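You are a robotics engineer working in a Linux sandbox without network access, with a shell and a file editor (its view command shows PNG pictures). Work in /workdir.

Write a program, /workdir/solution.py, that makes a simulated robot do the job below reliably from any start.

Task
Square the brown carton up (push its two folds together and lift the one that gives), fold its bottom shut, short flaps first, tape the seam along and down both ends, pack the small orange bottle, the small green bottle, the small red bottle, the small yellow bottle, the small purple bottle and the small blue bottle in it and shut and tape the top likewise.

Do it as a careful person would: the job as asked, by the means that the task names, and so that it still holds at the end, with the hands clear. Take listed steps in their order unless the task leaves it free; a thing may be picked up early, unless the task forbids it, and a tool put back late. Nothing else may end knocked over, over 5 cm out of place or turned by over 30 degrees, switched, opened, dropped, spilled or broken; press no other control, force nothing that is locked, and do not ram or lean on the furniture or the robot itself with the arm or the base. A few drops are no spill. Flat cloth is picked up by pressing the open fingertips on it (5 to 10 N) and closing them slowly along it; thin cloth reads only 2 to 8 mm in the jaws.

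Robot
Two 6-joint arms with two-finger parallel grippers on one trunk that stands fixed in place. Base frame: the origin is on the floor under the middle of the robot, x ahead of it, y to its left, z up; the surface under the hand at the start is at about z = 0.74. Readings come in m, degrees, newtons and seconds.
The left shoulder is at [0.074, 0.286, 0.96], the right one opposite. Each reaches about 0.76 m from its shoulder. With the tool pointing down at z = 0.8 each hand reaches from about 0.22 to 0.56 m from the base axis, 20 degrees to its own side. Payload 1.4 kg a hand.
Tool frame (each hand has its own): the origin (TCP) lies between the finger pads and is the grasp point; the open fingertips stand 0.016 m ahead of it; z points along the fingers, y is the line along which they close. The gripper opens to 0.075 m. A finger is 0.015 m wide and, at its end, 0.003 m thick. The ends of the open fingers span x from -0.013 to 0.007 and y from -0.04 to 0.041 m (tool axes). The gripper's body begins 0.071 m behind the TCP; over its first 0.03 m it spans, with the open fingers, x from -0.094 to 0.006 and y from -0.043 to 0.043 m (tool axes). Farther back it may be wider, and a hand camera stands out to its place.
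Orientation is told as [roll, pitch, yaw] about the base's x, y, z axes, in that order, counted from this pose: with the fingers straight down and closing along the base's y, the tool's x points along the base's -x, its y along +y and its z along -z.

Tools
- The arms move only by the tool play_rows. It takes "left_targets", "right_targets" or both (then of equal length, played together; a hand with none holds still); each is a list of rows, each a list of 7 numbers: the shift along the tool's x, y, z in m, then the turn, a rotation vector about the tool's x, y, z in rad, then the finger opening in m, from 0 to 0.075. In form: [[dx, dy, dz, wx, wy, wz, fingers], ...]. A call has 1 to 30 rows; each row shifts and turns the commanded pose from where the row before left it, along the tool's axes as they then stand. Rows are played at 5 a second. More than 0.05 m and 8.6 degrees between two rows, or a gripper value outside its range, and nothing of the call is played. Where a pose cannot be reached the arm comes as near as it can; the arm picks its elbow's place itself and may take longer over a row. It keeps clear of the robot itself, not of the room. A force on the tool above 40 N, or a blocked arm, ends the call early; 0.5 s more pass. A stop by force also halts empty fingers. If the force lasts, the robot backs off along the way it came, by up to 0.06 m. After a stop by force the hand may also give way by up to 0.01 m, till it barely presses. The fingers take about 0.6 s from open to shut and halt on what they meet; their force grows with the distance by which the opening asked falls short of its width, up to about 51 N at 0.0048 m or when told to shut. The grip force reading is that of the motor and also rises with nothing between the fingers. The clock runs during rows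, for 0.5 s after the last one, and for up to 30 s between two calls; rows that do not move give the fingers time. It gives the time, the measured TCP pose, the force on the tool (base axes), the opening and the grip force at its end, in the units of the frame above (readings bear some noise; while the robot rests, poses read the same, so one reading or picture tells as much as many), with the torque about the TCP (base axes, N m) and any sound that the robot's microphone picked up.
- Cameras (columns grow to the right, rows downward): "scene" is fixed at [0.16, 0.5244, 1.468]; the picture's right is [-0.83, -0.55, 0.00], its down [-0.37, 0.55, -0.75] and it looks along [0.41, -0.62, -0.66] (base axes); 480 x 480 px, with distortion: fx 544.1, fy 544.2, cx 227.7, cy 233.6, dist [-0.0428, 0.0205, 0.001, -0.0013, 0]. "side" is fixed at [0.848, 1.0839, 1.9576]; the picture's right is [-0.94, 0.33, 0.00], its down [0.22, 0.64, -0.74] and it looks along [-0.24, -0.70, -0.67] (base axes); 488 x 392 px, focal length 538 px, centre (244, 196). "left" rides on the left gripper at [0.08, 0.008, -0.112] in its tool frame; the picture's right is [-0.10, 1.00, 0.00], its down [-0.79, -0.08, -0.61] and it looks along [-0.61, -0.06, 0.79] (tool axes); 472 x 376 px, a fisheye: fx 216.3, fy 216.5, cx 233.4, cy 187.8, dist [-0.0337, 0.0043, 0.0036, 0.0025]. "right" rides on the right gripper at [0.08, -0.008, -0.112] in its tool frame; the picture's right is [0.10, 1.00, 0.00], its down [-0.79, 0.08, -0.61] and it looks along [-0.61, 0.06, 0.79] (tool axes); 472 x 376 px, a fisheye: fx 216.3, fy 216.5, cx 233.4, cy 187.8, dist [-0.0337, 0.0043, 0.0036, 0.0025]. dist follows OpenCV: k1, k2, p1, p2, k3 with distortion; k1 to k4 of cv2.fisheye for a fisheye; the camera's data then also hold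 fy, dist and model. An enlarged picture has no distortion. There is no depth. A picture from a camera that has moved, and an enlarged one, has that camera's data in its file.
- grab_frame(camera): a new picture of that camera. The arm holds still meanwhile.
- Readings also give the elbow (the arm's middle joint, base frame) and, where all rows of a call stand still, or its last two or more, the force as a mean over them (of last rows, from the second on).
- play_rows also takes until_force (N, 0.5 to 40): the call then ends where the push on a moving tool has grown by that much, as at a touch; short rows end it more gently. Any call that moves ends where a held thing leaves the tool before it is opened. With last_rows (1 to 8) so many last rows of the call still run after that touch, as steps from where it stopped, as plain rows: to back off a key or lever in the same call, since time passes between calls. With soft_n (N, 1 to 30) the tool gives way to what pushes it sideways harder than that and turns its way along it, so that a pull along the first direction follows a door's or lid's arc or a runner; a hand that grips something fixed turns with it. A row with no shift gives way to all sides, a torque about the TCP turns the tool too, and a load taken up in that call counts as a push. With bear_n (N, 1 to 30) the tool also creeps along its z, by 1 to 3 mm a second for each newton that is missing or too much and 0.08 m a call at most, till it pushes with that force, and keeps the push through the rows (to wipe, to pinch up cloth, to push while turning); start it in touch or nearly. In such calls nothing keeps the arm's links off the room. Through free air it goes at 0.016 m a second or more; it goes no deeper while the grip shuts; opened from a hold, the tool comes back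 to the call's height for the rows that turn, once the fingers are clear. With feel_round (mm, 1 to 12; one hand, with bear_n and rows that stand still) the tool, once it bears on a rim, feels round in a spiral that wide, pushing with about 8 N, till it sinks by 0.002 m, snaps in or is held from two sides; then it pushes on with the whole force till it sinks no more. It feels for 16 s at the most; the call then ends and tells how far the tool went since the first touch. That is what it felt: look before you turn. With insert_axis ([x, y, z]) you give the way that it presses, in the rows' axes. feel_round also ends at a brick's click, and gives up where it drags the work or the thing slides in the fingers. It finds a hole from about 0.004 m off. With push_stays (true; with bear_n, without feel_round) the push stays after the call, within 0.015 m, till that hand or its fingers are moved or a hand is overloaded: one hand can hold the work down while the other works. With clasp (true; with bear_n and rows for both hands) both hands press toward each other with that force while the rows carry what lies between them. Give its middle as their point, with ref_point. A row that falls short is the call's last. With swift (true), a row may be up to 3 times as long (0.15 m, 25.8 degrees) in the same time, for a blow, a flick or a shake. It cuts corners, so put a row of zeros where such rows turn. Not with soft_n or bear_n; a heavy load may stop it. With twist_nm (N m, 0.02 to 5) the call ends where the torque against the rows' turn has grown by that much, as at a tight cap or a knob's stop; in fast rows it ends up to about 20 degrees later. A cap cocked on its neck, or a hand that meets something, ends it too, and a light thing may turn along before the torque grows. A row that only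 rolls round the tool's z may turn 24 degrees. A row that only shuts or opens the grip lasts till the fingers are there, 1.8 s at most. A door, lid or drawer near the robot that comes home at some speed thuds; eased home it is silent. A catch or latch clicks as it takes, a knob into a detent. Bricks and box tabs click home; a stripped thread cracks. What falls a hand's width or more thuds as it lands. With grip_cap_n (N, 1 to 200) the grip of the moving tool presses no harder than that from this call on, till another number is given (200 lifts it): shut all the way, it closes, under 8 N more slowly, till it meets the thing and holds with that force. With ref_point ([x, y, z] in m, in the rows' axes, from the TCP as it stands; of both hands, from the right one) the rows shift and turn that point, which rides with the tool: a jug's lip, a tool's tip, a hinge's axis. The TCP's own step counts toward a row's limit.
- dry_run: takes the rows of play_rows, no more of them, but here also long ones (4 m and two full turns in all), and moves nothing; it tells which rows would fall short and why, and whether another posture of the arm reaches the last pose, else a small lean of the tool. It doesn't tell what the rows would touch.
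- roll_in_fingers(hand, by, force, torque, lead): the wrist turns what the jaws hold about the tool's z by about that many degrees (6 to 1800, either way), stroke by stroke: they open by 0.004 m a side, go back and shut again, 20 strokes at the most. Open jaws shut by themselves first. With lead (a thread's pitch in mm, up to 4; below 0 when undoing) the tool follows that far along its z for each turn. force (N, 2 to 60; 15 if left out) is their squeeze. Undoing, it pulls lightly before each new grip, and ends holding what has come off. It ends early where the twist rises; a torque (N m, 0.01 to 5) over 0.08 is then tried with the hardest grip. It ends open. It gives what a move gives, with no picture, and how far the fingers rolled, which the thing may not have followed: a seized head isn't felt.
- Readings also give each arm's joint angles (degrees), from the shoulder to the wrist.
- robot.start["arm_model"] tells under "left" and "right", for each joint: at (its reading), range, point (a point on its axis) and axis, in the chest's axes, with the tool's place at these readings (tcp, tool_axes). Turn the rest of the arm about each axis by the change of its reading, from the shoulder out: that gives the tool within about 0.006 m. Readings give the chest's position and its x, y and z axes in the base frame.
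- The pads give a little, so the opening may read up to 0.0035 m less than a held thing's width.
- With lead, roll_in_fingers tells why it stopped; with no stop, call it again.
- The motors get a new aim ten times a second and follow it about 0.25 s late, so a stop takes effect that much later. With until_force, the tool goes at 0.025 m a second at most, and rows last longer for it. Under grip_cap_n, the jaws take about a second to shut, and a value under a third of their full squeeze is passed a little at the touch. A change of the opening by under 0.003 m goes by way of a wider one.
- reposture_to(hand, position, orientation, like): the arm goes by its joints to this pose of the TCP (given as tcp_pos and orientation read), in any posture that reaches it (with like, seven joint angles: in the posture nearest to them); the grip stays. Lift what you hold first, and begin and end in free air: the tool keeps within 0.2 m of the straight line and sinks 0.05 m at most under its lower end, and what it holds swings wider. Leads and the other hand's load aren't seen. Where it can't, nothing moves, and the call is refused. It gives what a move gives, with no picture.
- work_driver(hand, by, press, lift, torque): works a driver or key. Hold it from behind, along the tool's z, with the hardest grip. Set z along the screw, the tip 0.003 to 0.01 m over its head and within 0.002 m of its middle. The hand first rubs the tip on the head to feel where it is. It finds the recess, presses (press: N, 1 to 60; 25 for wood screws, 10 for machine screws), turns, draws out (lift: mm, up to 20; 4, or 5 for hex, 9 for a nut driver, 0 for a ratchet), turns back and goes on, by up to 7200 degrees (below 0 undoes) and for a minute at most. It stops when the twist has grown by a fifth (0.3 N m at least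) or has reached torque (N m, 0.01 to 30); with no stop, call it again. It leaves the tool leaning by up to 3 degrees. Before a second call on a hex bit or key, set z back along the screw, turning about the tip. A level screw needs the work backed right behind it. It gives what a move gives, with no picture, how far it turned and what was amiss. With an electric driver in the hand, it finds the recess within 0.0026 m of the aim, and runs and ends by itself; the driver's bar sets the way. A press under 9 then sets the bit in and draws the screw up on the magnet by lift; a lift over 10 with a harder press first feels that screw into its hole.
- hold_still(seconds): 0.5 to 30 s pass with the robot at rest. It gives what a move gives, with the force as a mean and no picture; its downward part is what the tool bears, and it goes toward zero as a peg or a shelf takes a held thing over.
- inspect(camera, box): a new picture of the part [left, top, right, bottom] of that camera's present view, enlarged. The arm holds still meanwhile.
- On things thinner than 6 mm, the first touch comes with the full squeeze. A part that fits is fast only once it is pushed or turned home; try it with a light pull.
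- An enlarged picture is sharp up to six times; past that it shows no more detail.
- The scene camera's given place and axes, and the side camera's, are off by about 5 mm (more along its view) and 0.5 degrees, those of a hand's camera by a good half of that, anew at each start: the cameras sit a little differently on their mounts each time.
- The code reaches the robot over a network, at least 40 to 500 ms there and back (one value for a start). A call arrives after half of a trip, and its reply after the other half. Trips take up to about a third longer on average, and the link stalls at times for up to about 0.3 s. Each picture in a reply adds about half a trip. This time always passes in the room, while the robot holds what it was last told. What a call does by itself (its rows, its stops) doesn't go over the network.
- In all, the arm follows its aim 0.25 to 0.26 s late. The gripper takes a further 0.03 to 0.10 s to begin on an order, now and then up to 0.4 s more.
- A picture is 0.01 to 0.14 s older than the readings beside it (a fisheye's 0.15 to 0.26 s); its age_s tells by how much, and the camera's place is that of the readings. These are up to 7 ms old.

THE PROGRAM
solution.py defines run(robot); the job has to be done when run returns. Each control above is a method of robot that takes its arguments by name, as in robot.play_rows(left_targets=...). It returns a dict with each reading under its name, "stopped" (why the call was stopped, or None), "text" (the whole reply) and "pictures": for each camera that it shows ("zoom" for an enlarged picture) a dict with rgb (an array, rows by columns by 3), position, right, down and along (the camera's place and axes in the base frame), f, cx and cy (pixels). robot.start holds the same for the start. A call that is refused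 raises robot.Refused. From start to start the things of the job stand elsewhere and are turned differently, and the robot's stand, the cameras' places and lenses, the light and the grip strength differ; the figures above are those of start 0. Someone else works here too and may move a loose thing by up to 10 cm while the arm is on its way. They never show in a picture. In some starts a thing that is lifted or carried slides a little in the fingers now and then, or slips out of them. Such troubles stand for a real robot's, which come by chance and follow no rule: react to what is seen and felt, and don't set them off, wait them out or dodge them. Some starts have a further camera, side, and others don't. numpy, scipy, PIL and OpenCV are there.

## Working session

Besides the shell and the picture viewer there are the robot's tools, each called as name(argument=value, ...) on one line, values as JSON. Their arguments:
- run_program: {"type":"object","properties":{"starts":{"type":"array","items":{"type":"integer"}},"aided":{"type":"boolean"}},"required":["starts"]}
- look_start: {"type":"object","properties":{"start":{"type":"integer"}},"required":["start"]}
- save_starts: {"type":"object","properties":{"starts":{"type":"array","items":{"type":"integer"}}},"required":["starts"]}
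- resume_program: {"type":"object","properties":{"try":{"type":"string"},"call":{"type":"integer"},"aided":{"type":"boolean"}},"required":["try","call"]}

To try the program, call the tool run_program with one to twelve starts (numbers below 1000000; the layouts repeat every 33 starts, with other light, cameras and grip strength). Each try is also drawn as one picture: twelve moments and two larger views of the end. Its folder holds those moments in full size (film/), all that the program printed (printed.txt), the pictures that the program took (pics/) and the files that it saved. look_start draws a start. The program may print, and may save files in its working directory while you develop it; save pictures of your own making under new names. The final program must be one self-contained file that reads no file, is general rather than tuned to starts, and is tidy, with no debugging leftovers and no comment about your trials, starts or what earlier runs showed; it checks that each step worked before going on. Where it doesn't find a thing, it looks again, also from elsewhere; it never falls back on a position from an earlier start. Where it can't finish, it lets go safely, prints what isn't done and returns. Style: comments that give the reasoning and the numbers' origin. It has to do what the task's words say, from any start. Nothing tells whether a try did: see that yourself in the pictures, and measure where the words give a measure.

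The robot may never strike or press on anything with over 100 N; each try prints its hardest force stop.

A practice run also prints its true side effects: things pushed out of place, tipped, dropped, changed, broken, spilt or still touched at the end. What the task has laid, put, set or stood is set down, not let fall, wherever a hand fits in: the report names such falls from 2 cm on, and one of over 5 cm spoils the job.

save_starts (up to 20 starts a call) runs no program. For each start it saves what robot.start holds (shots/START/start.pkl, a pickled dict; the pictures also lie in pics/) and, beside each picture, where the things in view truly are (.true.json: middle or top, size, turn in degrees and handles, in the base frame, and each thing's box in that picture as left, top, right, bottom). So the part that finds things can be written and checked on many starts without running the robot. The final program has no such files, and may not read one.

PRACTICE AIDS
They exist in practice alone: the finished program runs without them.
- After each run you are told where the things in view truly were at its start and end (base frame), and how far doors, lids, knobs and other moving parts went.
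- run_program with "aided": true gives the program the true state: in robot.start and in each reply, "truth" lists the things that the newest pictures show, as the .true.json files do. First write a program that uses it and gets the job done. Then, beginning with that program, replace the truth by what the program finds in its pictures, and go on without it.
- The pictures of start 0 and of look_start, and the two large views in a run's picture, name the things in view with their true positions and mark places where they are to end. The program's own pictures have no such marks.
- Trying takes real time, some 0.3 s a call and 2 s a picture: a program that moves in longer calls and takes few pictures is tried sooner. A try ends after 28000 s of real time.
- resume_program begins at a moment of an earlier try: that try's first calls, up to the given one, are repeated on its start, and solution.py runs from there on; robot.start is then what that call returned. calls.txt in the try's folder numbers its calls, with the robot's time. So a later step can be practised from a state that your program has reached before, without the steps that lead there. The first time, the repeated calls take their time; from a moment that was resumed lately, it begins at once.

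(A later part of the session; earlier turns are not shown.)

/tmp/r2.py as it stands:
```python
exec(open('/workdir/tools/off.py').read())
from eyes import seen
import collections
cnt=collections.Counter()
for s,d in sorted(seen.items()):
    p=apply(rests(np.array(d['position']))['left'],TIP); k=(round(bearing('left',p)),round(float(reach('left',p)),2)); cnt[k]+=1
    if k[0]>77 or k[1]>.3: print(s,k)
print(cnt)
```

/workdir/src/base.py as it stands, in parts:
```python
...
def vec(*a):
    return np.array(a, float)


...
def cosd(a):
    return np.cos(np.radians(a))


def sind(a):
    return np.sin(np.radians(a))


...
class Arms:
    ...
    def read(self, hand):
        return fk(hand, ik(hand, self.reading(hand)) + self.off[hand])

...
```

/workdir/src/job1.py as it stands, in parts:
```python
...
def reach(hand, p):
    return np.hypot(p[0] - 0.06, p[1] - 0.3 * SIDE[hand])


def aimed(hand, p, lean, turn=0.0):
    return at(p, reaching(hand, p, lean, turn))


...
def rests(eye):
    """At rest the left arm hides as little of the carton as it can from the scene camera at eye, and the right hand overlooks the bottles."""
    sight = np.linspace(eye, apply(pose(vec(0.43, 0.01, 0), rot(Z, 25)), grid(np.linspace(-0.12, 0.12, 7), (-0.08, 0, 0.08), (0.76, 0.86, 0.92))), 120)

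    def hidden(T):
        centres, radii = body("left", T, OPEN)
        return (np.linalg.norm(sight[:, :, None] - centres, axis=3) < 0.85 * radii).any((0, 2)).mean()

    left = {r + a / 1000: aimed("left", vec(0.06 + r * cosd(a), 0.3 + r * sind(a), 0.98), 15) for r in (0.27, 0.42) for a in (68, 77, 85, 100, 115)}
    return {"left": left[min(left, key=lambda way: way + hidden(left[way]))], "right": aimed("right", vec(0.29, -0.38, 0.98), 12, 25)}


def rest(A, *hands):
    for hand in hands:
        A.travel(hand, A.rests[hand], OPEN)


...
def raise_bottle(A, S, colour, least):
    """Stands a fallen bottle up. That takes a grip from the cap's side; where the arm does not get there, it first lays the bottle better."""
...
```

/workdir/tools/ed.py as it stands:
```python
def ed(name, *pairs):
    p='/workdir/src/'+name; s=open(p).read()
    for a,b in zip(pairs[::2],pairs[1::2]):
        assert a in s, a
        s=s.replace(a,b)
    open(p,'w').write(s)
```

```bash
cd /workdir; sed -n '/^def find_bottles/,$p' src/job1.py
```

```text
def find_bottles(A, S):
    """Finds every bottle that is not yet packed, and stands up those that have fallen."""
    def missing():
        return [colour for colour in HUES if colour not in {**S.bottles, **S.fallen, **S.packed}]

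    rest(A, "left")
    for again in range(12):
        cams = []
        for name in lookouts(A, S, "right", (-0.33, -0.28, -0.1, -0.12)):
            cams.append(S.view(name))
            spot_bottles(S, cams[-1])
            if not missing():
                break
        # A bottle that stands with its cap half hidden looks much like one that lies, so those are looked for last.
        for colour in missing():
            spot_fallen(S, cams[::2] + cams[1::6], colour, (S.edge - 0.03, -0.6, -180), (S.edge + 0.45, 0.12, 180))
        check(not missing(), "the %s bottle is not to be seen" % " and the ".join(missing()))
        if not S.fallen:
            return
        raise_bottle(A, S, min(S.fallen, key=lambda colour: reach("right", S.fallen[colour][:3, 3])), max(0.5 - 0.08 * again, 0.25))
    raise Trouble("a fallen bottle does not come up")


def survey(A, S):
    A.rests = rests(np.asarray(S.picture("scene")["position"]))
    for hand in HANDS:
        # These two pictures only serve to find the camera's place on the hand.
        S.picture(hand)
        rest(A, hand)
        S.picture(hand)
    S.edge = table_edge(S.view("scene"))
    find_flat(A, S)
    overlook(A, S, "left", 0.27)
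    S.edge = table_edge(S.look(*CAMERAS, angles=np.zeros(5))["scene"]) if not MOCK else S.edge
    find_gun(A, S)
    print("   gun", (S.gun[:3, 3] - TRUTH["blue tape gun"]["centre"]).round(3), round(yaw_of(S.gun) - TRUTH["blue tape gun"]["yaw"])) if "blue tape gun" in TRUTH else 0  # DBG
    find_bottles(A, S)


def work_place(S):
    """The rim's level pose while the carton stands: well on the table, and where both wrists keep 15 degrees from their limits."""
    return blend(pose(vec(0.415, 0.02, 0), rot(Z, -155)), pose(vec(0.47, -0.014, 0), rot(Z, -158)), ramp(S.edge, 0.32, 0.4))


def pressing(hand, p):
    """A fingertip on p, as upright as the reach allows."""
    return aimed(hand, p, np.interp(reach(hand, p), (0.42, 0.62), (10, 35)))


def drags(S):
    """The ways on which the flat carton's middle is dragged to lie before the robot, bottom flaps toward it, 50 degrees at a time."""
    start, beside = flat(S) @ pose(WIDE * X), S.gun[1, 3] - 0.085
    end, turn = vec(max(0.48, S.edge + 0.145), np.clip(beside - 0.14, -0.015, 0.075), TABLE), wrap(-88 - yaw_of(start))
    if abs(turn) < 10 and np.abs(end - start[:3, 3]).max() < 0.022:
        return []
    way, count = [], 1 + int(abs(turn) / 50)
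    for s in np.linspace(0, 1, 12 * count + 1):
        M = pose(start[:3, 3] + s * (end - start[:3, 3]), rot(Z, yaw_of(start) + s * turn))
        # Its corners swing out as it turns, and have to pass the gun.
        over = apply(M, grid((-0.135, 0.135), (-0.118, 0.118), 0))[:, 1].max() - beside
        way.append(shifted(M, -np.clip(over, 0, 0.2 * min(s, 1 - s)) * Y))
    return [way[12 * k:12 * k + 13] for k in range(count)]


def dragging(hand, way):
    spot = way[len(way) // 2][1, :3] * SIDE[hand] * 0.085 + 0.01 * Z
    return [pressing(hand, apply(M, spot)) for M in way]


def lay_ready(A, S):
    for _ in range(6):
        if not drags(S):
            return
        for hand in HANDS:
            A.travel(hand, shifted(dragging(hand, drags(S)[0])[0], 0.05 * Z), 0)
        S.look(*HANDS, angles=np.zeros(5))
        for way in drags(S)[:1]:
            poses = {hand: dragging(hand, way) for hand in HANDS}
            A.both(*(shifted(poses[hand][0], 0.02 * Z) for hand in HANDS), speed=0.08)
            A.both(*(poses[hand][0] for hand in HANDS), (-5 * Z, -5 * Z), speed=0.015)
            # The pads grip the card twice as well as the card grips the table, which holds back with half the push.
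            A.play({hand: [(b, 0, 2.5 * unit(apply(b, TIP) - apply(a, TIP) + 1e-6) - 5 * Z) for a, b in zip(p, p[1:])] for hand, p in poses.items()})
            state(A, "dragged")  # DBG
            A.ease_off(*HANDS)
            A.both(*(shifted(A.goal[hand], 0.06 * Z) for hand in HANDS), speed=0.08)
            S.rim = way[-1] @ inv(way[0]) @ S.rim
            S.look(*CAMERAS, shift=2.5, turn=12, angles=np.zeros(5))
    raise Trouble("the flat carton does not come along")


# The point of the tool that goes to the middle of a bottle's cap: the fingertips then reach just past the cap.
CAP_GRIP = vec(0, 0, 0.009)


def cap_grip(A, cap, leans):
    """The roomiest grip on a cap, as straight from the shoulder as may be. leans tells for each lean how much room counts."""
    free = A.freedom("right", 0.06)
    grips = [(at(cap, reaching("right", cap, lean, turn), CAP_GRIP), most) for lean, most in leans.items() for turn in (0, 20, -20, 45, -45)]
    rooms = [min(most, *((free(U) * vec(1, 1, 1, 0.3)).min() for U in (T, hover(T), shifted(T, 0.02 * Z)))) for T, most in grips]
    return grips[np.argmax(rooms)][0]


def hover(T):
    return shifted(backed(T, 0.05), 0.015 * Z)


def grip_bottle(A, S, colour, foot, T):
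    """Grips the bottle at the pose foot with the tool at T, and lifts it. Returns the tool's pose as seen from the foot, or None after a miss."""
    A.move("right", [hover(T), backed(T, 0.035)], speed=0.08)
    A.settle("right")
    A.move("right", T, speed=0.05)
    A.settle("right", 0.003)
    hold = inv(foot) @ A.read("right")
    if 0.024 < A.fingers("right", 0) < 0.045 or MOCK:
        state(A, "gripped " + colour, ["right"])  # DBG
        # The closing fingers have drawn the bottle to their middle.
        hold = hold @ pose(apply(inv(hold), hold[2, 3] * Z)[1] * Y)
        S.taken["right"] = colour, foot[:3, 3], T
        A.carry("right", np.c_[apply(inv(hold), grid(0, 0, (0.02, 0.045, 0.07))), np.full(3, 0.024)], weight=1.0, middle=apply(inv(hold), 0.045 * Z))
        S.bottles.pop(colour, None)
        A.move("right", shifted(T, 0.025 * Z), speed=0.06)
        return hold
    A.fingers("right", 0.065)
    A.move("right", hover(T))
    return None


def take_bottle(A, S, colour, leans):
    """Takes a standing bottle by its cap. Fingers that shut on nothing have most likely passed over it, so they go deeper then."""
    deeper = 0.0
    for again in range(6):
        if colour not in S.bottles:
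            find_bottles(A, S)
        guess = S.bottles.pop(colour)
        T = cap_grip(A, guess, leans)
        S.bottles[colour] = guess
        # One bottle may hide another, so each new look is from another side.
        view = backed(hover(T), 0.03 * (again % 2))
        aside = view @ pose((0, 0.05, -0.05)[again % 3] * Y)
        A.travel("right", aside if A.freedom("right", 0.07)(aside).min() > 0.015 else view, 0.07)
        cap = spot_bottles(S, S.view("right")).get(colour)
        if cap is None:
            del S.bottles[colour]
        elif np.linalg.norm(cap - guess) < 0.035 and (again or margin("right", hover(shifted(T, cap - guess))) > 4):
            hold = grip_bottle(A, S, colour, pose(vec(*cap[:2], TABLE)), backed(shifted(T, cap - guess), -deeper))
            if hold is not None:
                return hold
            deeper = min(deeper + 0.005, 0.01)
    raise Trouble("the %s bottle could not be gripped" % colour)


def set_bottle(A, T, opening, slack=1.0):
    A.move("right", T, push=-3.5 * Z, speed=0.03)
    state(A, "down", ["right"])  # DBG
    check(A.miss("right")[2] > -slack, "the bottle does not go down")
    A.load["right"] = 0.0, NONE
    A.ease_off("right")
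    A.fingers("right", opening)
    A.carry("right")


def stand_bottle(A, S, colour, foot, T):
    """Stands the held bottle on the point foot of the table, where the tool's pose T puts it."""
    A.travel("right", shifted(T, 0.025 * Z))
    A.settle("right", 0.004)
    set_bottle(A, T, 0.065)
    S.bottles[colour] = level(foot) + CAP_LEVEL * Z
    A.move("right", hover(A.goal["right"]), speed=0.08)
    if colour not in spot_bottles(S, S.view("right")):
        A.move("right", hover(A.goal["right"]), speed=0.08)
        overlook(A, S, "right", foot[1])
        del S.bottles[colour]


def busy(S):
    """Balls that cover what the carton and the right hand sweep below the height of the caps."""
    balls = [(apply(work_place(S), [vec(0, 0.05, TABLE)]), [0.158])]
    if lies_flat(S):
        ways = drags(S)
        last = ways[-1][-1] if ways else flat(S) @ pose(WIDE * X)
        sheet = grid(np.linspace(-0.135, 0.135, 8), np.linspace(-0.118, 0.118, 7), 0.05)
        grip = grid(np.linspace(0.05, 0.25, 6), np.linspace(-0.19, -0.07, 4), 0.05)
        balls += [(P, np.zeros(len(P))) for P in [apply(last, grip)] + [apply(M, sheet) for M in sum(ways, [last])]]
        balls += [body("right", T) for way in ways for T in dragging("right", way)[::3]]
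    return [np.concatenate(part) for part in zip(*balls)]


def spare(swept, p):
    """How far a bottle at p is from being in the way, or too far off to be gripped from above."""
    return min(room(swept, [bottle_solid(p)]), 0.565 - reach("right", p))


def free_spot(A, S, holds, turns, wide, for_good=False):
    """The best pose on the table for a bottle that needs so wide a gap to the others, and that the tool has to hold in each of holds."""
    swept, carton, free, origin = busy(S), S.solids(), A.freedom("right", 0.06), A.tip("right")

    def merit(P):
        foot = P[:3, 3]
        aside = np.clip(spare(swept, foot) - 0.015, -1 if for_good else 0.01, 0.025)
        least = min(aside, room((foot[None], wide - ROUND), carton), *(np.linalg.norm(level(cap - foot)) - wide for cap in S.bottles.values()))
        rooms = [(free(shifted(P @ hold, 0.025 * Z)) * vec(1, 1, 1, 0.5)).min() for hold in holds] if least > 0 else [least - 1]
        return min(least, *rooms) - 0.02 * np.linalg.norm(foot - origin)

    feet = grid(S.edge + np.arange(0.05, 0.33, 0.015), np.arange(-0.42, 0, 0.015), TABLE)
    best = max((pose(p, rot(Z, bearing("right", p) + turn - atan2d(*holds[0][1::-1, 2]))) for p in feet for turn in turns), key=merit)
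    print("   spot", origin.round(3), best[:3, 3].round(3), round(merit(best), 3), ik("right", best @ holds[0]).round())  # DBG
    return best


def make_room(A, S):
    """Stands those bottles aside that are in the way."""
    swept = busy(S)
    for _ in range(9):
        amiss = [colour for colour, cap in S.bottles.items() if spare(swept, cap) < (0.022 if lies_flat(S) and colour not in S.moved else 0.004)]
        if not amiss:
            return
        colour = min(amiss, key=lambda c: reach("right", S.bottles[c]))
        hold = take_bottle(A, S, colour, dict.fromkeys((20, 30, 40, 50, 60), 0.02))
        P = free_spot(A, S, [hold], (0, 30, -30), 0.055, for_good=True)
        stand_bottle(A, S, colour, P[:3, 3], P @ hold)
        S.moved.append(colour)
        if colour not in S.bottles:
            find_bottles(A, S)
    raise Trouble("there is no room for the bottles")


def body_grip(lean, flip, aside=0):
    """The tool's pose on a lying bottle's body, with the wrist leaning toward the cap. Leaning aside adds reach, till a finger meets the table."""
    return at(vec(-0.008, 0, ROUND + abs(aside) / 7000), rot(X, aside) @ rot(Y, lean) @ rot(Z, flip) @ DOWN, 0.005 * Z)


def raise_bottle(A, S, colour, least):
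    """Stands a fallen bottle up. That takes a grip from the cap's side; where the arm does not get there, it first lays the bottle better."""
    guess, free = S.fallen.pop(colour), A.freedom("right", 0.06)

    def over(T):
        return shifted(backed(T, 0.06), 0.08 * Z)

    def merit(grip):
        T = guess @ body_grip(*grip)
        return min(0.012, *((free(U) * vec(1, 1, 1, 0.5)).min() for U in (shifted(T, 0.005 * Z), hover(T), over(T)))) + 0.007 * (grip[0] > 30)

    lean, flip, aside = best = max(grid((45, 36, 56, 15, -5, -20, -35, -50), (0, 180), (0, 14, -14, 26, -26)), key=merit)
    print("   raise", colour, best, round(merit(best), 3), ik("right", guess @ body_grip(*best)).round())  # DBG
    grip, S.fallen[colour], near = body_grip(lean, flip, aside), guess, np.r_[guess[:2, 3], yaw_of(guess)]
    check(merit(best) > -0.025, "the hand does not get to the fallen %s bottle" % colour)
    A.travel("right", over(guess @ grip), 0.06 if aside else 0.07)
    del S.fallen[colour]
    cam = S.view("right")
    if colour not in spot_bottles(S, cam):
        spot_fallen(S, [cam, cam, S.view("scene")], colour, near - (0.04, 0.04, 35), near + (0.04, 0.04, 35), least)
    if colour not in S.fallen or (gap(S.fallen[colour], guess) > vec(0.025, 15)).any():
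        return
    M, turns = S.fallen.pop(colour), (0, 40, -40, 70, -70, 95, -95)
    laid = None if lean > 30 else free_spot(A, S, [grip, body_grip(45, 180), over(body_grip(45, 180))], turns, 0.09) @ grip
    hold = grip_bottle(A, S, colour, M @ pose(vec(-TALL / 2, 0, ROUND), rot(Y, 90)), M @ grip)
    if hold is None:
        return
    if laid is None:
        P = free_spot(A, S, [hold], turns, 0.07)
        stand_bottle(A, S, colour, P[:3, 3], P @ hold)
    else:
        A.travel("right", shifted(laid, 0.025 * Z))
        set_bottle(A, laid, 0.06)
        A.move("right", hover(A.goal["right"]), speed=0.05)
        S.fallen[colour] = laid @ inv(grip)


def sweep_flap(A, S):
    """One stroke of the left fingertip, which takes the flap by its edge and over the top while the right one pins the carton."""
    def scoop(p):
        return at(p, flat(S)[:3, :3] @ rot(X, 28) @ rot(Y, -15) @ DOWN)

    def places(up):
        angle = -S.angles[RIGHT]
        before = vec(0.125, -HIGH / 2 - FLAP * cosd(angle) - 0.016, max(FLAP * sind(angle) - 0.008, 0.003 + up))
        # The pinning hand leans toward the flap no more than its reach needs, or its camera would be in the flap's way.
        pins = [flat(S) @ at(vec(0.128, 0.014, 0.01), rot(X, lean) @ rot(Y, 34) @ axes(-Z, x=-Y)) for lean in range(2, 30, 2)]
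        return scoop(apply(flat(S), before)), shifted(max(pins, key=lambda T: min(margin("right", T), 14)), up * Z)

    def stroke(angles, shares):
        # The push points 25 degrees inside the arc, which keeps the fingertip from going over the edge.
        pushes = [s * LONG_CREASE / FLAP / cosd(25) * (cosd(a) * away + sind(a) * Z) for a, s in zip(np.minimum(1.5 * angles, 65 - angles), shares)]
        A.play({"left": [(scoop(hinge + FLAP * (sind(a) * Z - cosd(a) * away) + slide * min(a / 20, 1) * Z), 0, f) for a, f in zip(angles, pushes)],
                "right": [(A.goal["right"], 0, -np.interp(a, (30, 60), (12, 9.5)) * Z - 0.6 * level(f)) for a, f in zip(angles, pushes)]})
        state(A, "arc")  # DBG
        # A fingertip that has gone over the edge runs ahead by 6 mm for each newton of its push.
        return A.miss("left") @ away > -0.018

    for hand, T in zip(HANDS, places(0.04)):
        A.travel(hand, T, 0)
    S.look(*HANDS, angles=(0, 0, 0, S.angles[RIGHT] / 8, 0))
    angle, away = max(-S.angles[RIGHT], 0), flat(S)[:3, 1]
    A.both(*places(0.02), speed=0.06)
    for hand in HANDS:
        A.settle(hand, 0.003)
    if angle < 18:
        # That flap overhangs the short one under it by 4 mm, so a fingertip that stands on the table catches it alone.
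        A.both(*places(0), (-2 * Z, -6 * Z), speed=0.02)
        state(A, "planted")  # DBG
        # A leaning finger jams when it is pushed along the table, so the carton is brought to the finger.
        A.move("right", shifted(A.goal["right"], -0.03 * away), push=-4 * Z - 3 * away, speed=0.03)
        A.both(scoop(A.tip("left")), shifted(A.goal["right"], -A.miss("right")), (4 * away, -12 * Z - away), speed=0.03)
        state(A, "in")  # DBG
        # The edge first slides down the finger's smooth side to its rubber tip.
        hinge, slide, angle = A.tip("left") + FLAP * away, 0.008, 0
    else:
        A.both(*places(0), (NONE, -11 * Z), speed=0.012)
        hinge, slide = apply(flat(S), vec(0.125, -HIGH / 2, -0.008)), 0
    S.rim, S.angles[RIGHT] = shifted(S.rim, ((hinge - S.rim[:3, 3]) @ away + 0.004) * away), -angle
    S.maybe = [(S.rim, np.where(np.arange(9) == RIGHT, -a, S.angles)) for a in (0, 30, 55)]
    if all(stroke(angles, np.clip(0.5 + (angles - angle) / 8, 0, 1)) for angles in np.linspace(angle, 118, 60).reshape(3, -1)):
        S.angles[RIGHT] = -55
        A.robot.hold_still(seconds=6)
        stroke(np.linspace(110, 55, 8), np.linspace(0.8, 0, 8))
    else:
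        A.ease_off("left")
        A.move("left", shifted(A.goal["left"], (TABLE + 0.06 - A.tip("left")[2]) * Z), speed=0.08)
    A.move("left", shifted(A.goal["left"], 0.025 * Z - 0.04 * away), speed=0.08)
    A.ease_off("right")
    A.move("right", shifted(A.goal["right"], 0.07 * Z), speed=0.08)
    S.look(*HANDS, angles=(0, 0, 0, 12, 0))


def raise_flap(A, S):
    """Bends the upper long bottom flap up, to have a handle on the flat carton. Below 50 degrees no hand can grip it."""
    for _ in range(5):
        if S.angles[RIGHT] < -50:
            return
        sweep_flap(A, S)
    raise Trouble("the flap does not come up")


def flap_grip(angle):
    """The right hand's grip on the raised flap of the flat carton, seen from the middle of that flap's crease."""
    return pose(0.047 * X, rot(X, angle)) @ at(vec(0, CARD / 2, 0.028), rot(Y, 38) @ axes(-Z, x=X))


def crease(square, side):
    """The middle of a long flap's crease, seen from the rim."""
    return pose(side * WIDE * vec(cosd(square), sind(square), 0))


def pinch(A, S, hand, grip, opening, **doubt):
    """Goes along the fingers to a flap and grips it. grip() gives the tool's pose from what is known of the carton."""
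    for _ in range(4):
        guess = grip()
        A.travel(hand, backed(guess, 0.02 + opening), opening)
        S.look("scene", hand, **doubt)
        if gap(grip(), guess)[0] < 0.03:
            A.move(hand, backed(grip(), 0.04), speed=0.08)
            A.settle(hand, 0.003)
            A.move(hand, grip(), speed=0.06)
            A.settle(hand, 0.003)
            if 0.001 < A.fingers(hand, 0) < 0.005 or MOCK:
                state(A, "pinched", [hand])  # DBG
                return
            A.fingers(hand, opening)
            A.move(hand, backed(grip(), 0.05), speed=0.08)
    raise Trouble("the %s hand has missed the flap" % hand)


def pinch_raised(A, S):
    pinch(A, S, "right", lambda: S.rim @ crease(S.angles[0], 1) @ flap_grip(S.angles[RIGHT]), 0.04, angles=(S.angles[0] / 15, 0, 0, 8, 0))


def pinch_other(A, S):
    """Between the short flaps a strip of the other long flap, 0.05 m wide, stands free even while the carton is flat."""
    grip = at(vec(0.047, -CARD / 2, 0.033), rot(Y, 36) @ axes(-Z, x=X))
    pinch(A, S, "left", lambda: S.rim @ crease(S.angles[0], -1) @ grip, 0.04, shift=0.9, turn=4, angles=(1, 0, 0, 5, 0), lift=0.8, held=True)


def stand_up(A, S):
    """Stands the flat carton up by its raised flap, bottom end up, and takes the opposite flap with the left hand."""
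    rest(A, "left")
    pinch_raised(A, S)
    start, lying, W, poses = flat(S) @ pose(WIDE * X), (S.rim, S.angles), work_place(S), [A.goal["right"]]
    for s in np.linspace(0, 1, 12):
        middle = start[:3, 3] + s * (W[:3, 3] + vec(0.025, 0.045, 0) - start[:3, 3])
        middle[2] = TABLE + 0.015 + (HIGH / 2 + FLAP) * sind(90 * s)
        S.rim = pose(middle, rot(Z, yaw_of(start) + s * wrap(-160 - yaw_of(start))) @ rot(X, 90 - 90 * s)) @ pose(HIGH / 2 * Z)
        poses.append(S.rim @ inv(lying[0]) @ poses[0])
    S.rim = shifted(S.rim, -0.01 * Z)
    try:
        A.move("right", poses, speed=0.1, spin=25)
        A.move("right", shifted(poses[-1], -0.01 * Z), speed=0.04)
        A.settle("right")
        state(A, "stood", ["right"])  # DBG
        pinch_other(A, S)
        check(A.width("right") > 0.001, "the flap has slipped from the right hand")
    except Trouble:
        # A flat carton does not stand by itself, so it is laid down again.
        A.fingers("left", 0.04)
        rest(A, "left")
        if A.width("right") > 0.001:
            A.move("right", poses[np.argmin([gap(T, A.goal["right"])[1] for T in poses])::-1], speed=0.08, spin=25)
        S.rim, S.angles = lying
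        raise


def open_walls(A, S):
    """Draws the long walls apart by the gripped flaps. Held 45 degrees past square for 20 s, the folds spring back to square."""
    rim, end, (first, raised) = S.rim, shifted(work_place(S), (TABLE + HIGH + FLAP + 0.005) * Z), S.angles[[0, RIGHT]]
    grips = {hand: inv(rim @ crease(first, -SIDE[hand])) @ A.goal[hand] for hand in HANDS}

    def draw(squares, rims, force):
        S.rim, S.angles[0] = end, min(0.7 * squares.max(), 90)
        A.play({hand: [(K @ crease(a, -SIDE[hand]) @ grips[hand], 0, -SIDE[hand] * force * min(1, a / 15) * K[:3, :3] @ vec(-sind(a), cosd(a), 0))
                       for a, K in zip(squares, rims)] for hand in HANDS})
        state(A, "drawn")  # DBG

    for shares in np.linspace(0.015, 1, 36).reshape(3, -1):
        draw(np.interp(shares, (0, 1), (first, 135)), [blend(rim, end, min(1.5 * s, 1)) for s in shares], 5)
    A.robot.hold_still(seconds=20)
    draw(np.linspace(130, 90, 10), [end] * 10, 0)
    A.both(*(shifted(A.goal[hand], -0.005 * Z) for hand in HANDS), (-Z, -Z), speed=0.03)
    A.fingers("left", 0.04)
    A.move("left", backed(A.goal["left"], 0.06))
    S.look("scene", "left", held=True)
    A.travel("left", shifted(A.goal["left"], 0.15 * Y))
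    # The raised flap is bent back 15 degrees past straight.
    hinge, T = S.rim @ crease(S.angles[0], 1), A.goal["right"]
    A.move("right", [turned(T, hinge[:3, 3], hinge[:3, 0], a) for a in np.linspace(0, 15 - raised, 10)], push=-3 * Z)
    state(A, "straight", ["right"])  # DBG
    S.angles[RIGHT] = -5
    A.move("right", turned(T, hinge[:3, 3], hinge[:3, 0], -raised))
    A.fingers("right", 0.05)
    A.move("right", backed(A.goal["right"], 0.06))


def square_up(A, S):
    if lies_flat(S):
        make_room(A, S)
        lay_ready(A, S)
        raise_flap(A, S)
        mark(A, "1raised")  # DBG
        stand_up(A, S)
    elif abs(S.angles[0] - 90) < 7 and S.angles[RIGHT] > -20:
        return
    else:
        pinch_raised(A, S)
        stood, S.rim = S.rim, shifted(work_place(S), S.rim[2, 3] * Z)
        A.move("right", S.rim @ inv(stood) @ A.goal["right"], speed=0.05, spin=20)
        pinch_other(A, S)
    open_walls(A, S)
    S.look("scene", "right")
    state(A, "square", [])  # DBG
    check(abs(S.angles[0] - 90) < 10, "the carton has not stayed square")
```

```bash
cd /workdir/tools; python3 - <<'E'
from ed import ed
ed('job1.py','''    left = {r + a / 1000: aimed("left", vec(0.06 + r * cosd(a), 0.3 + r * sind(a), 0.98), 15) for r in (0.27, 0.42) for a in (68, 77, 85, 100, 115)}
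''','''    left = {r + a / 1000: aimed("left", vec(0.06 + r * cosd(a), 0.3 + r * sind(a), 0.98), 15)
            for r, a in ((0.27, 68), (0.27, 77), (0.27, 85), (0.27, 100), (0.27, 115), (0.44, 85))}
''','''        if not S.fallen:
            return
        raise_bottle''','''        if not S.fallen:
            return rest(A, "right") if again else None
        raise_bottle''')
E
python3 - <<'E'
import re
p='/workdir/src/job1.py'; s=open(p).read()
s=s.replace('''            return rest(A, "right") if again else None
        raise_bottle(A, S, min(S.fallen, key=lambda colour: reach("right", S.fallen[colour][:3, 3])), max(0.5 - 0.08 * again, 0.25))
''','''            if again:
                rest(A, "right")
            return
        raise_bottle(A, S, min(S.fallen, key=lambda colour: reach("right", S.fallen[colour][:3, 3])), max(0.5 - 0.08 * again, 0.25))
''')
open(p,'w').write(s)
E
./dev; python3 - < /tmp/r2.py; cat mm; (timeout 560 ./mm 0 4 | grep "mock\|Trouble\|CRASH\|tight")
```

```text
4 (85, 0.27)
1051 (85, 0.27)
2039 (85, 0.27)
2066 (115, 0.27)
2069 (100, 0.27)
2076 (85, 0.27)
3008 (85, 0.44)
Counter({(68, 0.27): 98, (77, 0.27): 6, (85, 0.27): 4, (115, 0.27): 1, (100, 0.27): 1, (85, 0.44): 1})
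#!/bin/bash
# mm a b : two mocks side by side (SKIP=1 jumps over the squaring)
cd /workdir/tools; for n in "$@"; do python3 mock.py $n > /tmp/m$n 2>&1 & done; wait; for n in "$@"; do cat /tmp/m$n; done
mock 0 ok 1059 s 583 calls, cpu 54
   tight travel left 5 5 29 [array([38., 25., 99., 75.]), array([30., 11., 31., 60.])] 5shut lifted
mock 4 ok 1089 s 602 calls, cpu 58
```

```bash
cd /workdir; sed -n '/^class Fold/,/^def spread/p;/^def right_fold/,/^def roll_tape/p' src/job2.py | grep -v '# DBG'; cat tools/final
```

```text
class Fold:
    """A fingertip's work on one flap. lean gives the tool's axes, seen from the rim, for each angle of the flap."""

    def __init__(self, S, hand, flap, along, depth, lean, finger=0.0):
        self.S, self.A, self.hand, self.other = S, S.arms, hand, HANDS[hand == "left"]
        self.flap, self.aim, self.spot, self.lean, self.finger = flap, vec(along, depth), vec(along, depth), lean, finger
        self.opening, self.rest = min(2 * abs(finger), OPEN), 0.0

    def corner(self, angle):
        return TIP + vec(-0.005 * np.tanh(4 * facing(self.flap, angle) @ self.lean(angle)[:, 0]), self.finger, 0)

    def place(self, angle, off=0.0):
        return self.S.rim @ at(flap_point(self.flap, angle, *self.spot, off), self.lean(angle), self.corner(angle))

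    def force(self, angle, brace):
        moment = (SHORT_CREASE if self.flap < RIGHT else LONG_CREASE) * np.clip(0.3 + (angle - self.rest) / (20 + self.rest / 2), 0, 1)
        # A push that slants downward helps to keep the carton in its place. With no hand to brace it, it has to be nearly plumb.
        way = np.clip(angle + (15 if self.flap < RIGHT else 25), 0 if brace else 76, 90)
        return -moment / max(self.spot[1], 0.028) / cosd(way - angle) * self.S.rim[:3, :3] @ facing(self.flap, way)

    def touching(self):
        """Where the fingertip is on the flap, and the flap's angle that follows from it."""
        p = apply(inv(self.S.rim) @ self.A.read(self.hand), self.corner(self.S.angles[self.flap])) - flap_point(self.flap, 0, 0, 0, -CARD)
        depth = np.hypot(p @ OUT[self.flap], p[2])
        return vec(p[1] if self.flap < RIGHT else p[0], depth), atan2d(-p @ OUT[self.flap], p[2]) + np.degrees(CARD / depth)

    def come(self, *cameras):
        self.spot = self.aim
        self.A.travel(self.hand, shifted(self.place(self.S.angles[self.flap], 0.028), 0.01 * Z), self.opening)
        self.S.look(self.hand, *cameras, shift=1, turn=4)

    def land(self, weight, brace):
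        A, self.rest = self.A, self.S.angles[self.flap]
        A.move(self.hand, [self.place(self.rest, off) for off in (0.016, 0.006)], speed=0.06)
        A.settle(self.hand)
        A.play({self.hand: A.path(self.hand, self.place(self.rest), push=self.force(self.rest, brace)),
                self.other: A.path(self.other, push=-weight * Z - brace * level(self.force(self.rest, brace)))})

    def bend(self, least, end, weight=0.0, brace=0.0):
        """Bends the flap to end, or till it stalls past least. The other hand bears down with weight, and meets the share brace of the sideways push."""
        A, S, angle, stalls, lead, more = self.A, self.S, self.S.angles[self.flap], 0, 0.0, 1.0
        if not A.push[self.hand].any():
            self.land(weight, brace)
        # Under this load the wrists' play lets the flap stay up to 25 degrees behind the readings, so the hand looks after each part of the arc.
        for _ in range(8):
            angles = np.linspace(angle, min(angle + 28, end + 3), 7)[2:]
            pushes = [more * self.force(a - 30 * (more - 1), brace) for a in angles]
            A.play({self.hand: [(self.place(a - lead), self.opening, push) for a, push in zip(angles, pushes)],
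                    self.other: [(A.goal[self.other], A.grip[self.other], -weight * Z - brace * level(push)) for push in pushes]})
            S.angles[self.flap] = np.clip(self.touching()[1], angle - 10, angle + 45)
            S.look(self.hand, shift=0.7, turn=3, angles=np.where(np.arange(5) == self.flap, 8, 2))
            spot, angle = self.touching()
            check(0.018 < spot[1] < FLAP + 0.004 and abs(angle - angles[-1]) < 45, "the fingertip has slid off its place on the flap")
            self.spot, S.angles[self.flap] = spot + np.clip(self.aim - spot, -0.003, 0.003), angle
            stalls, lead = stalls + 1 if angle < angles[0] else 0, max(lead + 0.7 * (angle - angles[-1]), 0)
            # A flap that lags gets a harder push, turned back toward its face so that the fingertip keeps its hold.
            more = np.clip(more + (angles[-1] - angle - 6) / 60, 1, 1.5)
            if angle > end - 4 or stalls >= (1 if angle > least else 3):
                break
        check(angle > least, "the flap does not go down")
        return abs(spot[1] - self.aim[1])

    def release(self):
        """Follows the flap up till it has sprung back, to a good half of its angle, and lifts off."""
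        angle, push = self.S.angles[self.flap], self.A.push[self.hand]
        self.S.angles[self.flap] = 0.55 * angle
        self.A.play({self.hand: [(self.place(angle * (0.5 + s / 2)), self.opening, s * s * push) for s in np.linspace(0.9, 0, 9)]})
        self.A.move(self.hand, shifted(self.place(angle / 2, 0.012), 0.008 * Z), speed=0.06)

    def shut(self, weight, brace):
        """Bends the flap flat with an open hand, whose other finger has to land on the opposite flap."""
        for _ in range(4):
            if self.bend(82, 92, weight, brace) < 0.008:
                return
            self.release()
            self.come()
        raise Trouble("the fingers do not come down on both flaps")


def from_left(lean):
    """The tool's axes, seen from the rim, when it leans to the left with its camera on that side."""
    return rot(X, lean) @ axes(-Z, x=-Y)


def spread(A, S, hand, flap):
def right_fold(S):
    """A fingertip grips only within 38 degrees of a face's normal, so it comes upright as its flap goes down."""
    def lean(a):
        return rot(Z, 160) @ tool(8 - a / 20, np.interp(a, (0, 50, 88), (-54, -50, -27)), np.interp(a, (50, 88), (-40, 7)))

    return Fold(S, "right", RIGHT, 0.013, 0.045, lean)


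def cover(A, S, right):
    """Bends the right long flap so far over the short ones that it keeps them down, and takes the left hand out from under it."""
    # Short flaps that stand above the rim wedge the long one; fingers that are deeper than 0.015 m are in its way.
    for _ in range(4):
        S.angles[[NEAR, FAR]] = 97
        S.look("left", shift=0.7, turn=3, angles=(2, 6, 6, 2, 2))
        high = A.tip("left")[2] - S.rim[2, 3] + 0.006
        if abs(high) < 0.004:
            break
        A.move("left", shifted(A.goal["left"], -np.clip(1.3 * high, -0.006, 0.006) * Z), push=-7 * Z, speed=0.01)
    right.come()
    right.bend(33, 48, 7, 0.9)
    A.both(None, right.place(S.angles[RIGHT]), (-6 * Z, 0.8 * right.force(48, 0)))
    A.move("left", backed(A.goal["left"], 0.09), speed=0.08)


def straddle(S):
    """Brings the open right hand over the far end of the seam."""
    both = Fold(S, "right", RIGHT, -0.06, 0.036, lambda a: rot(Z, 238) @ rot(Y, -34) @ DOWN, -0.037)
    both.come()
    return both


def fold_long(A, S, right):
    """Folds the long flaps flat, and leaves one finger of the right hand standing on each."""
    right.bend(68, 90)
    A.move("right", push=-12 * Z)
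    S.angles[[NEAR, FAR, RIGHT]] = 90
    left = Fold(S, "left", LEFT, 0.044, 0.042, lambda a: rot(Y, a / 4) @ from_left(np.interp(a, (20, 90), (55, 29))) @ rot(Z, 25))
    left.come()
    left.bend(68, 90, 12, 0.8)
    S.angles[LEFT] = 90
    # The right hand lets its flap rise and takes it down again with open fingers, so that the second one lands on the left flap.
    A.move("right", push=-5 * Z)
    right.release()
    straddle(S).bend(68, 90, 8, 0.6)
    A.both(None, None, (-3 * Z, -13 * Z))
    A.move("left", shifted(A.goal["left"], 0.04 * Z), speed=0.04)
    # The right hand's camera looks along the top, so a flap that has sprung up would stand out against the room.
    cam, edge = S.view("right"), np.array([flap_point(LEFT, 55, along, 0.05, 0) for along in np.linspace(-0.07, 0.07, 29)])
    check(MOCK or sample(cam["card"], project(cam, apply(S.rim, edge))[None]).mean() < 0.45, "the left flap does not stay down under the right hand")
    S.angles[1:5] = 90


def roll_tape(A, S, seat, offset):
#!/usr/bin/env python3
"""builds the finished solution.py"""
import re,subprocess
t=''.join(open('/workdir/src/'+f).read() for f in ('head.py','base.py','see.py','job1.py','job2.py','main.py'))
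t=''.join(l for l in t.splitlines(True) if '# DBG' not in l)
for a in (' or MOCK','MOCK or ',' and not MOCK',' if not MOCK else S.edge'): t=t.replace(a,'')
t=re.sub(r'\n{4,}','\n\n\n',t); t=re.sub(r'([^\n])\n\ndef ',r'\1\n\n\ndef ',t)
assert not re.search('MOCK|TRUTH|DBG|robot\.n\b',t)
open('/workdir/solution.py','w').write(t); compile(t,'s','exec'); print(t.count('\n'),'lines',max(map(len,t.split('\n'))))
subprocess.run('python3 -m pyflakes /workdir/solution.py',shell=True)
```

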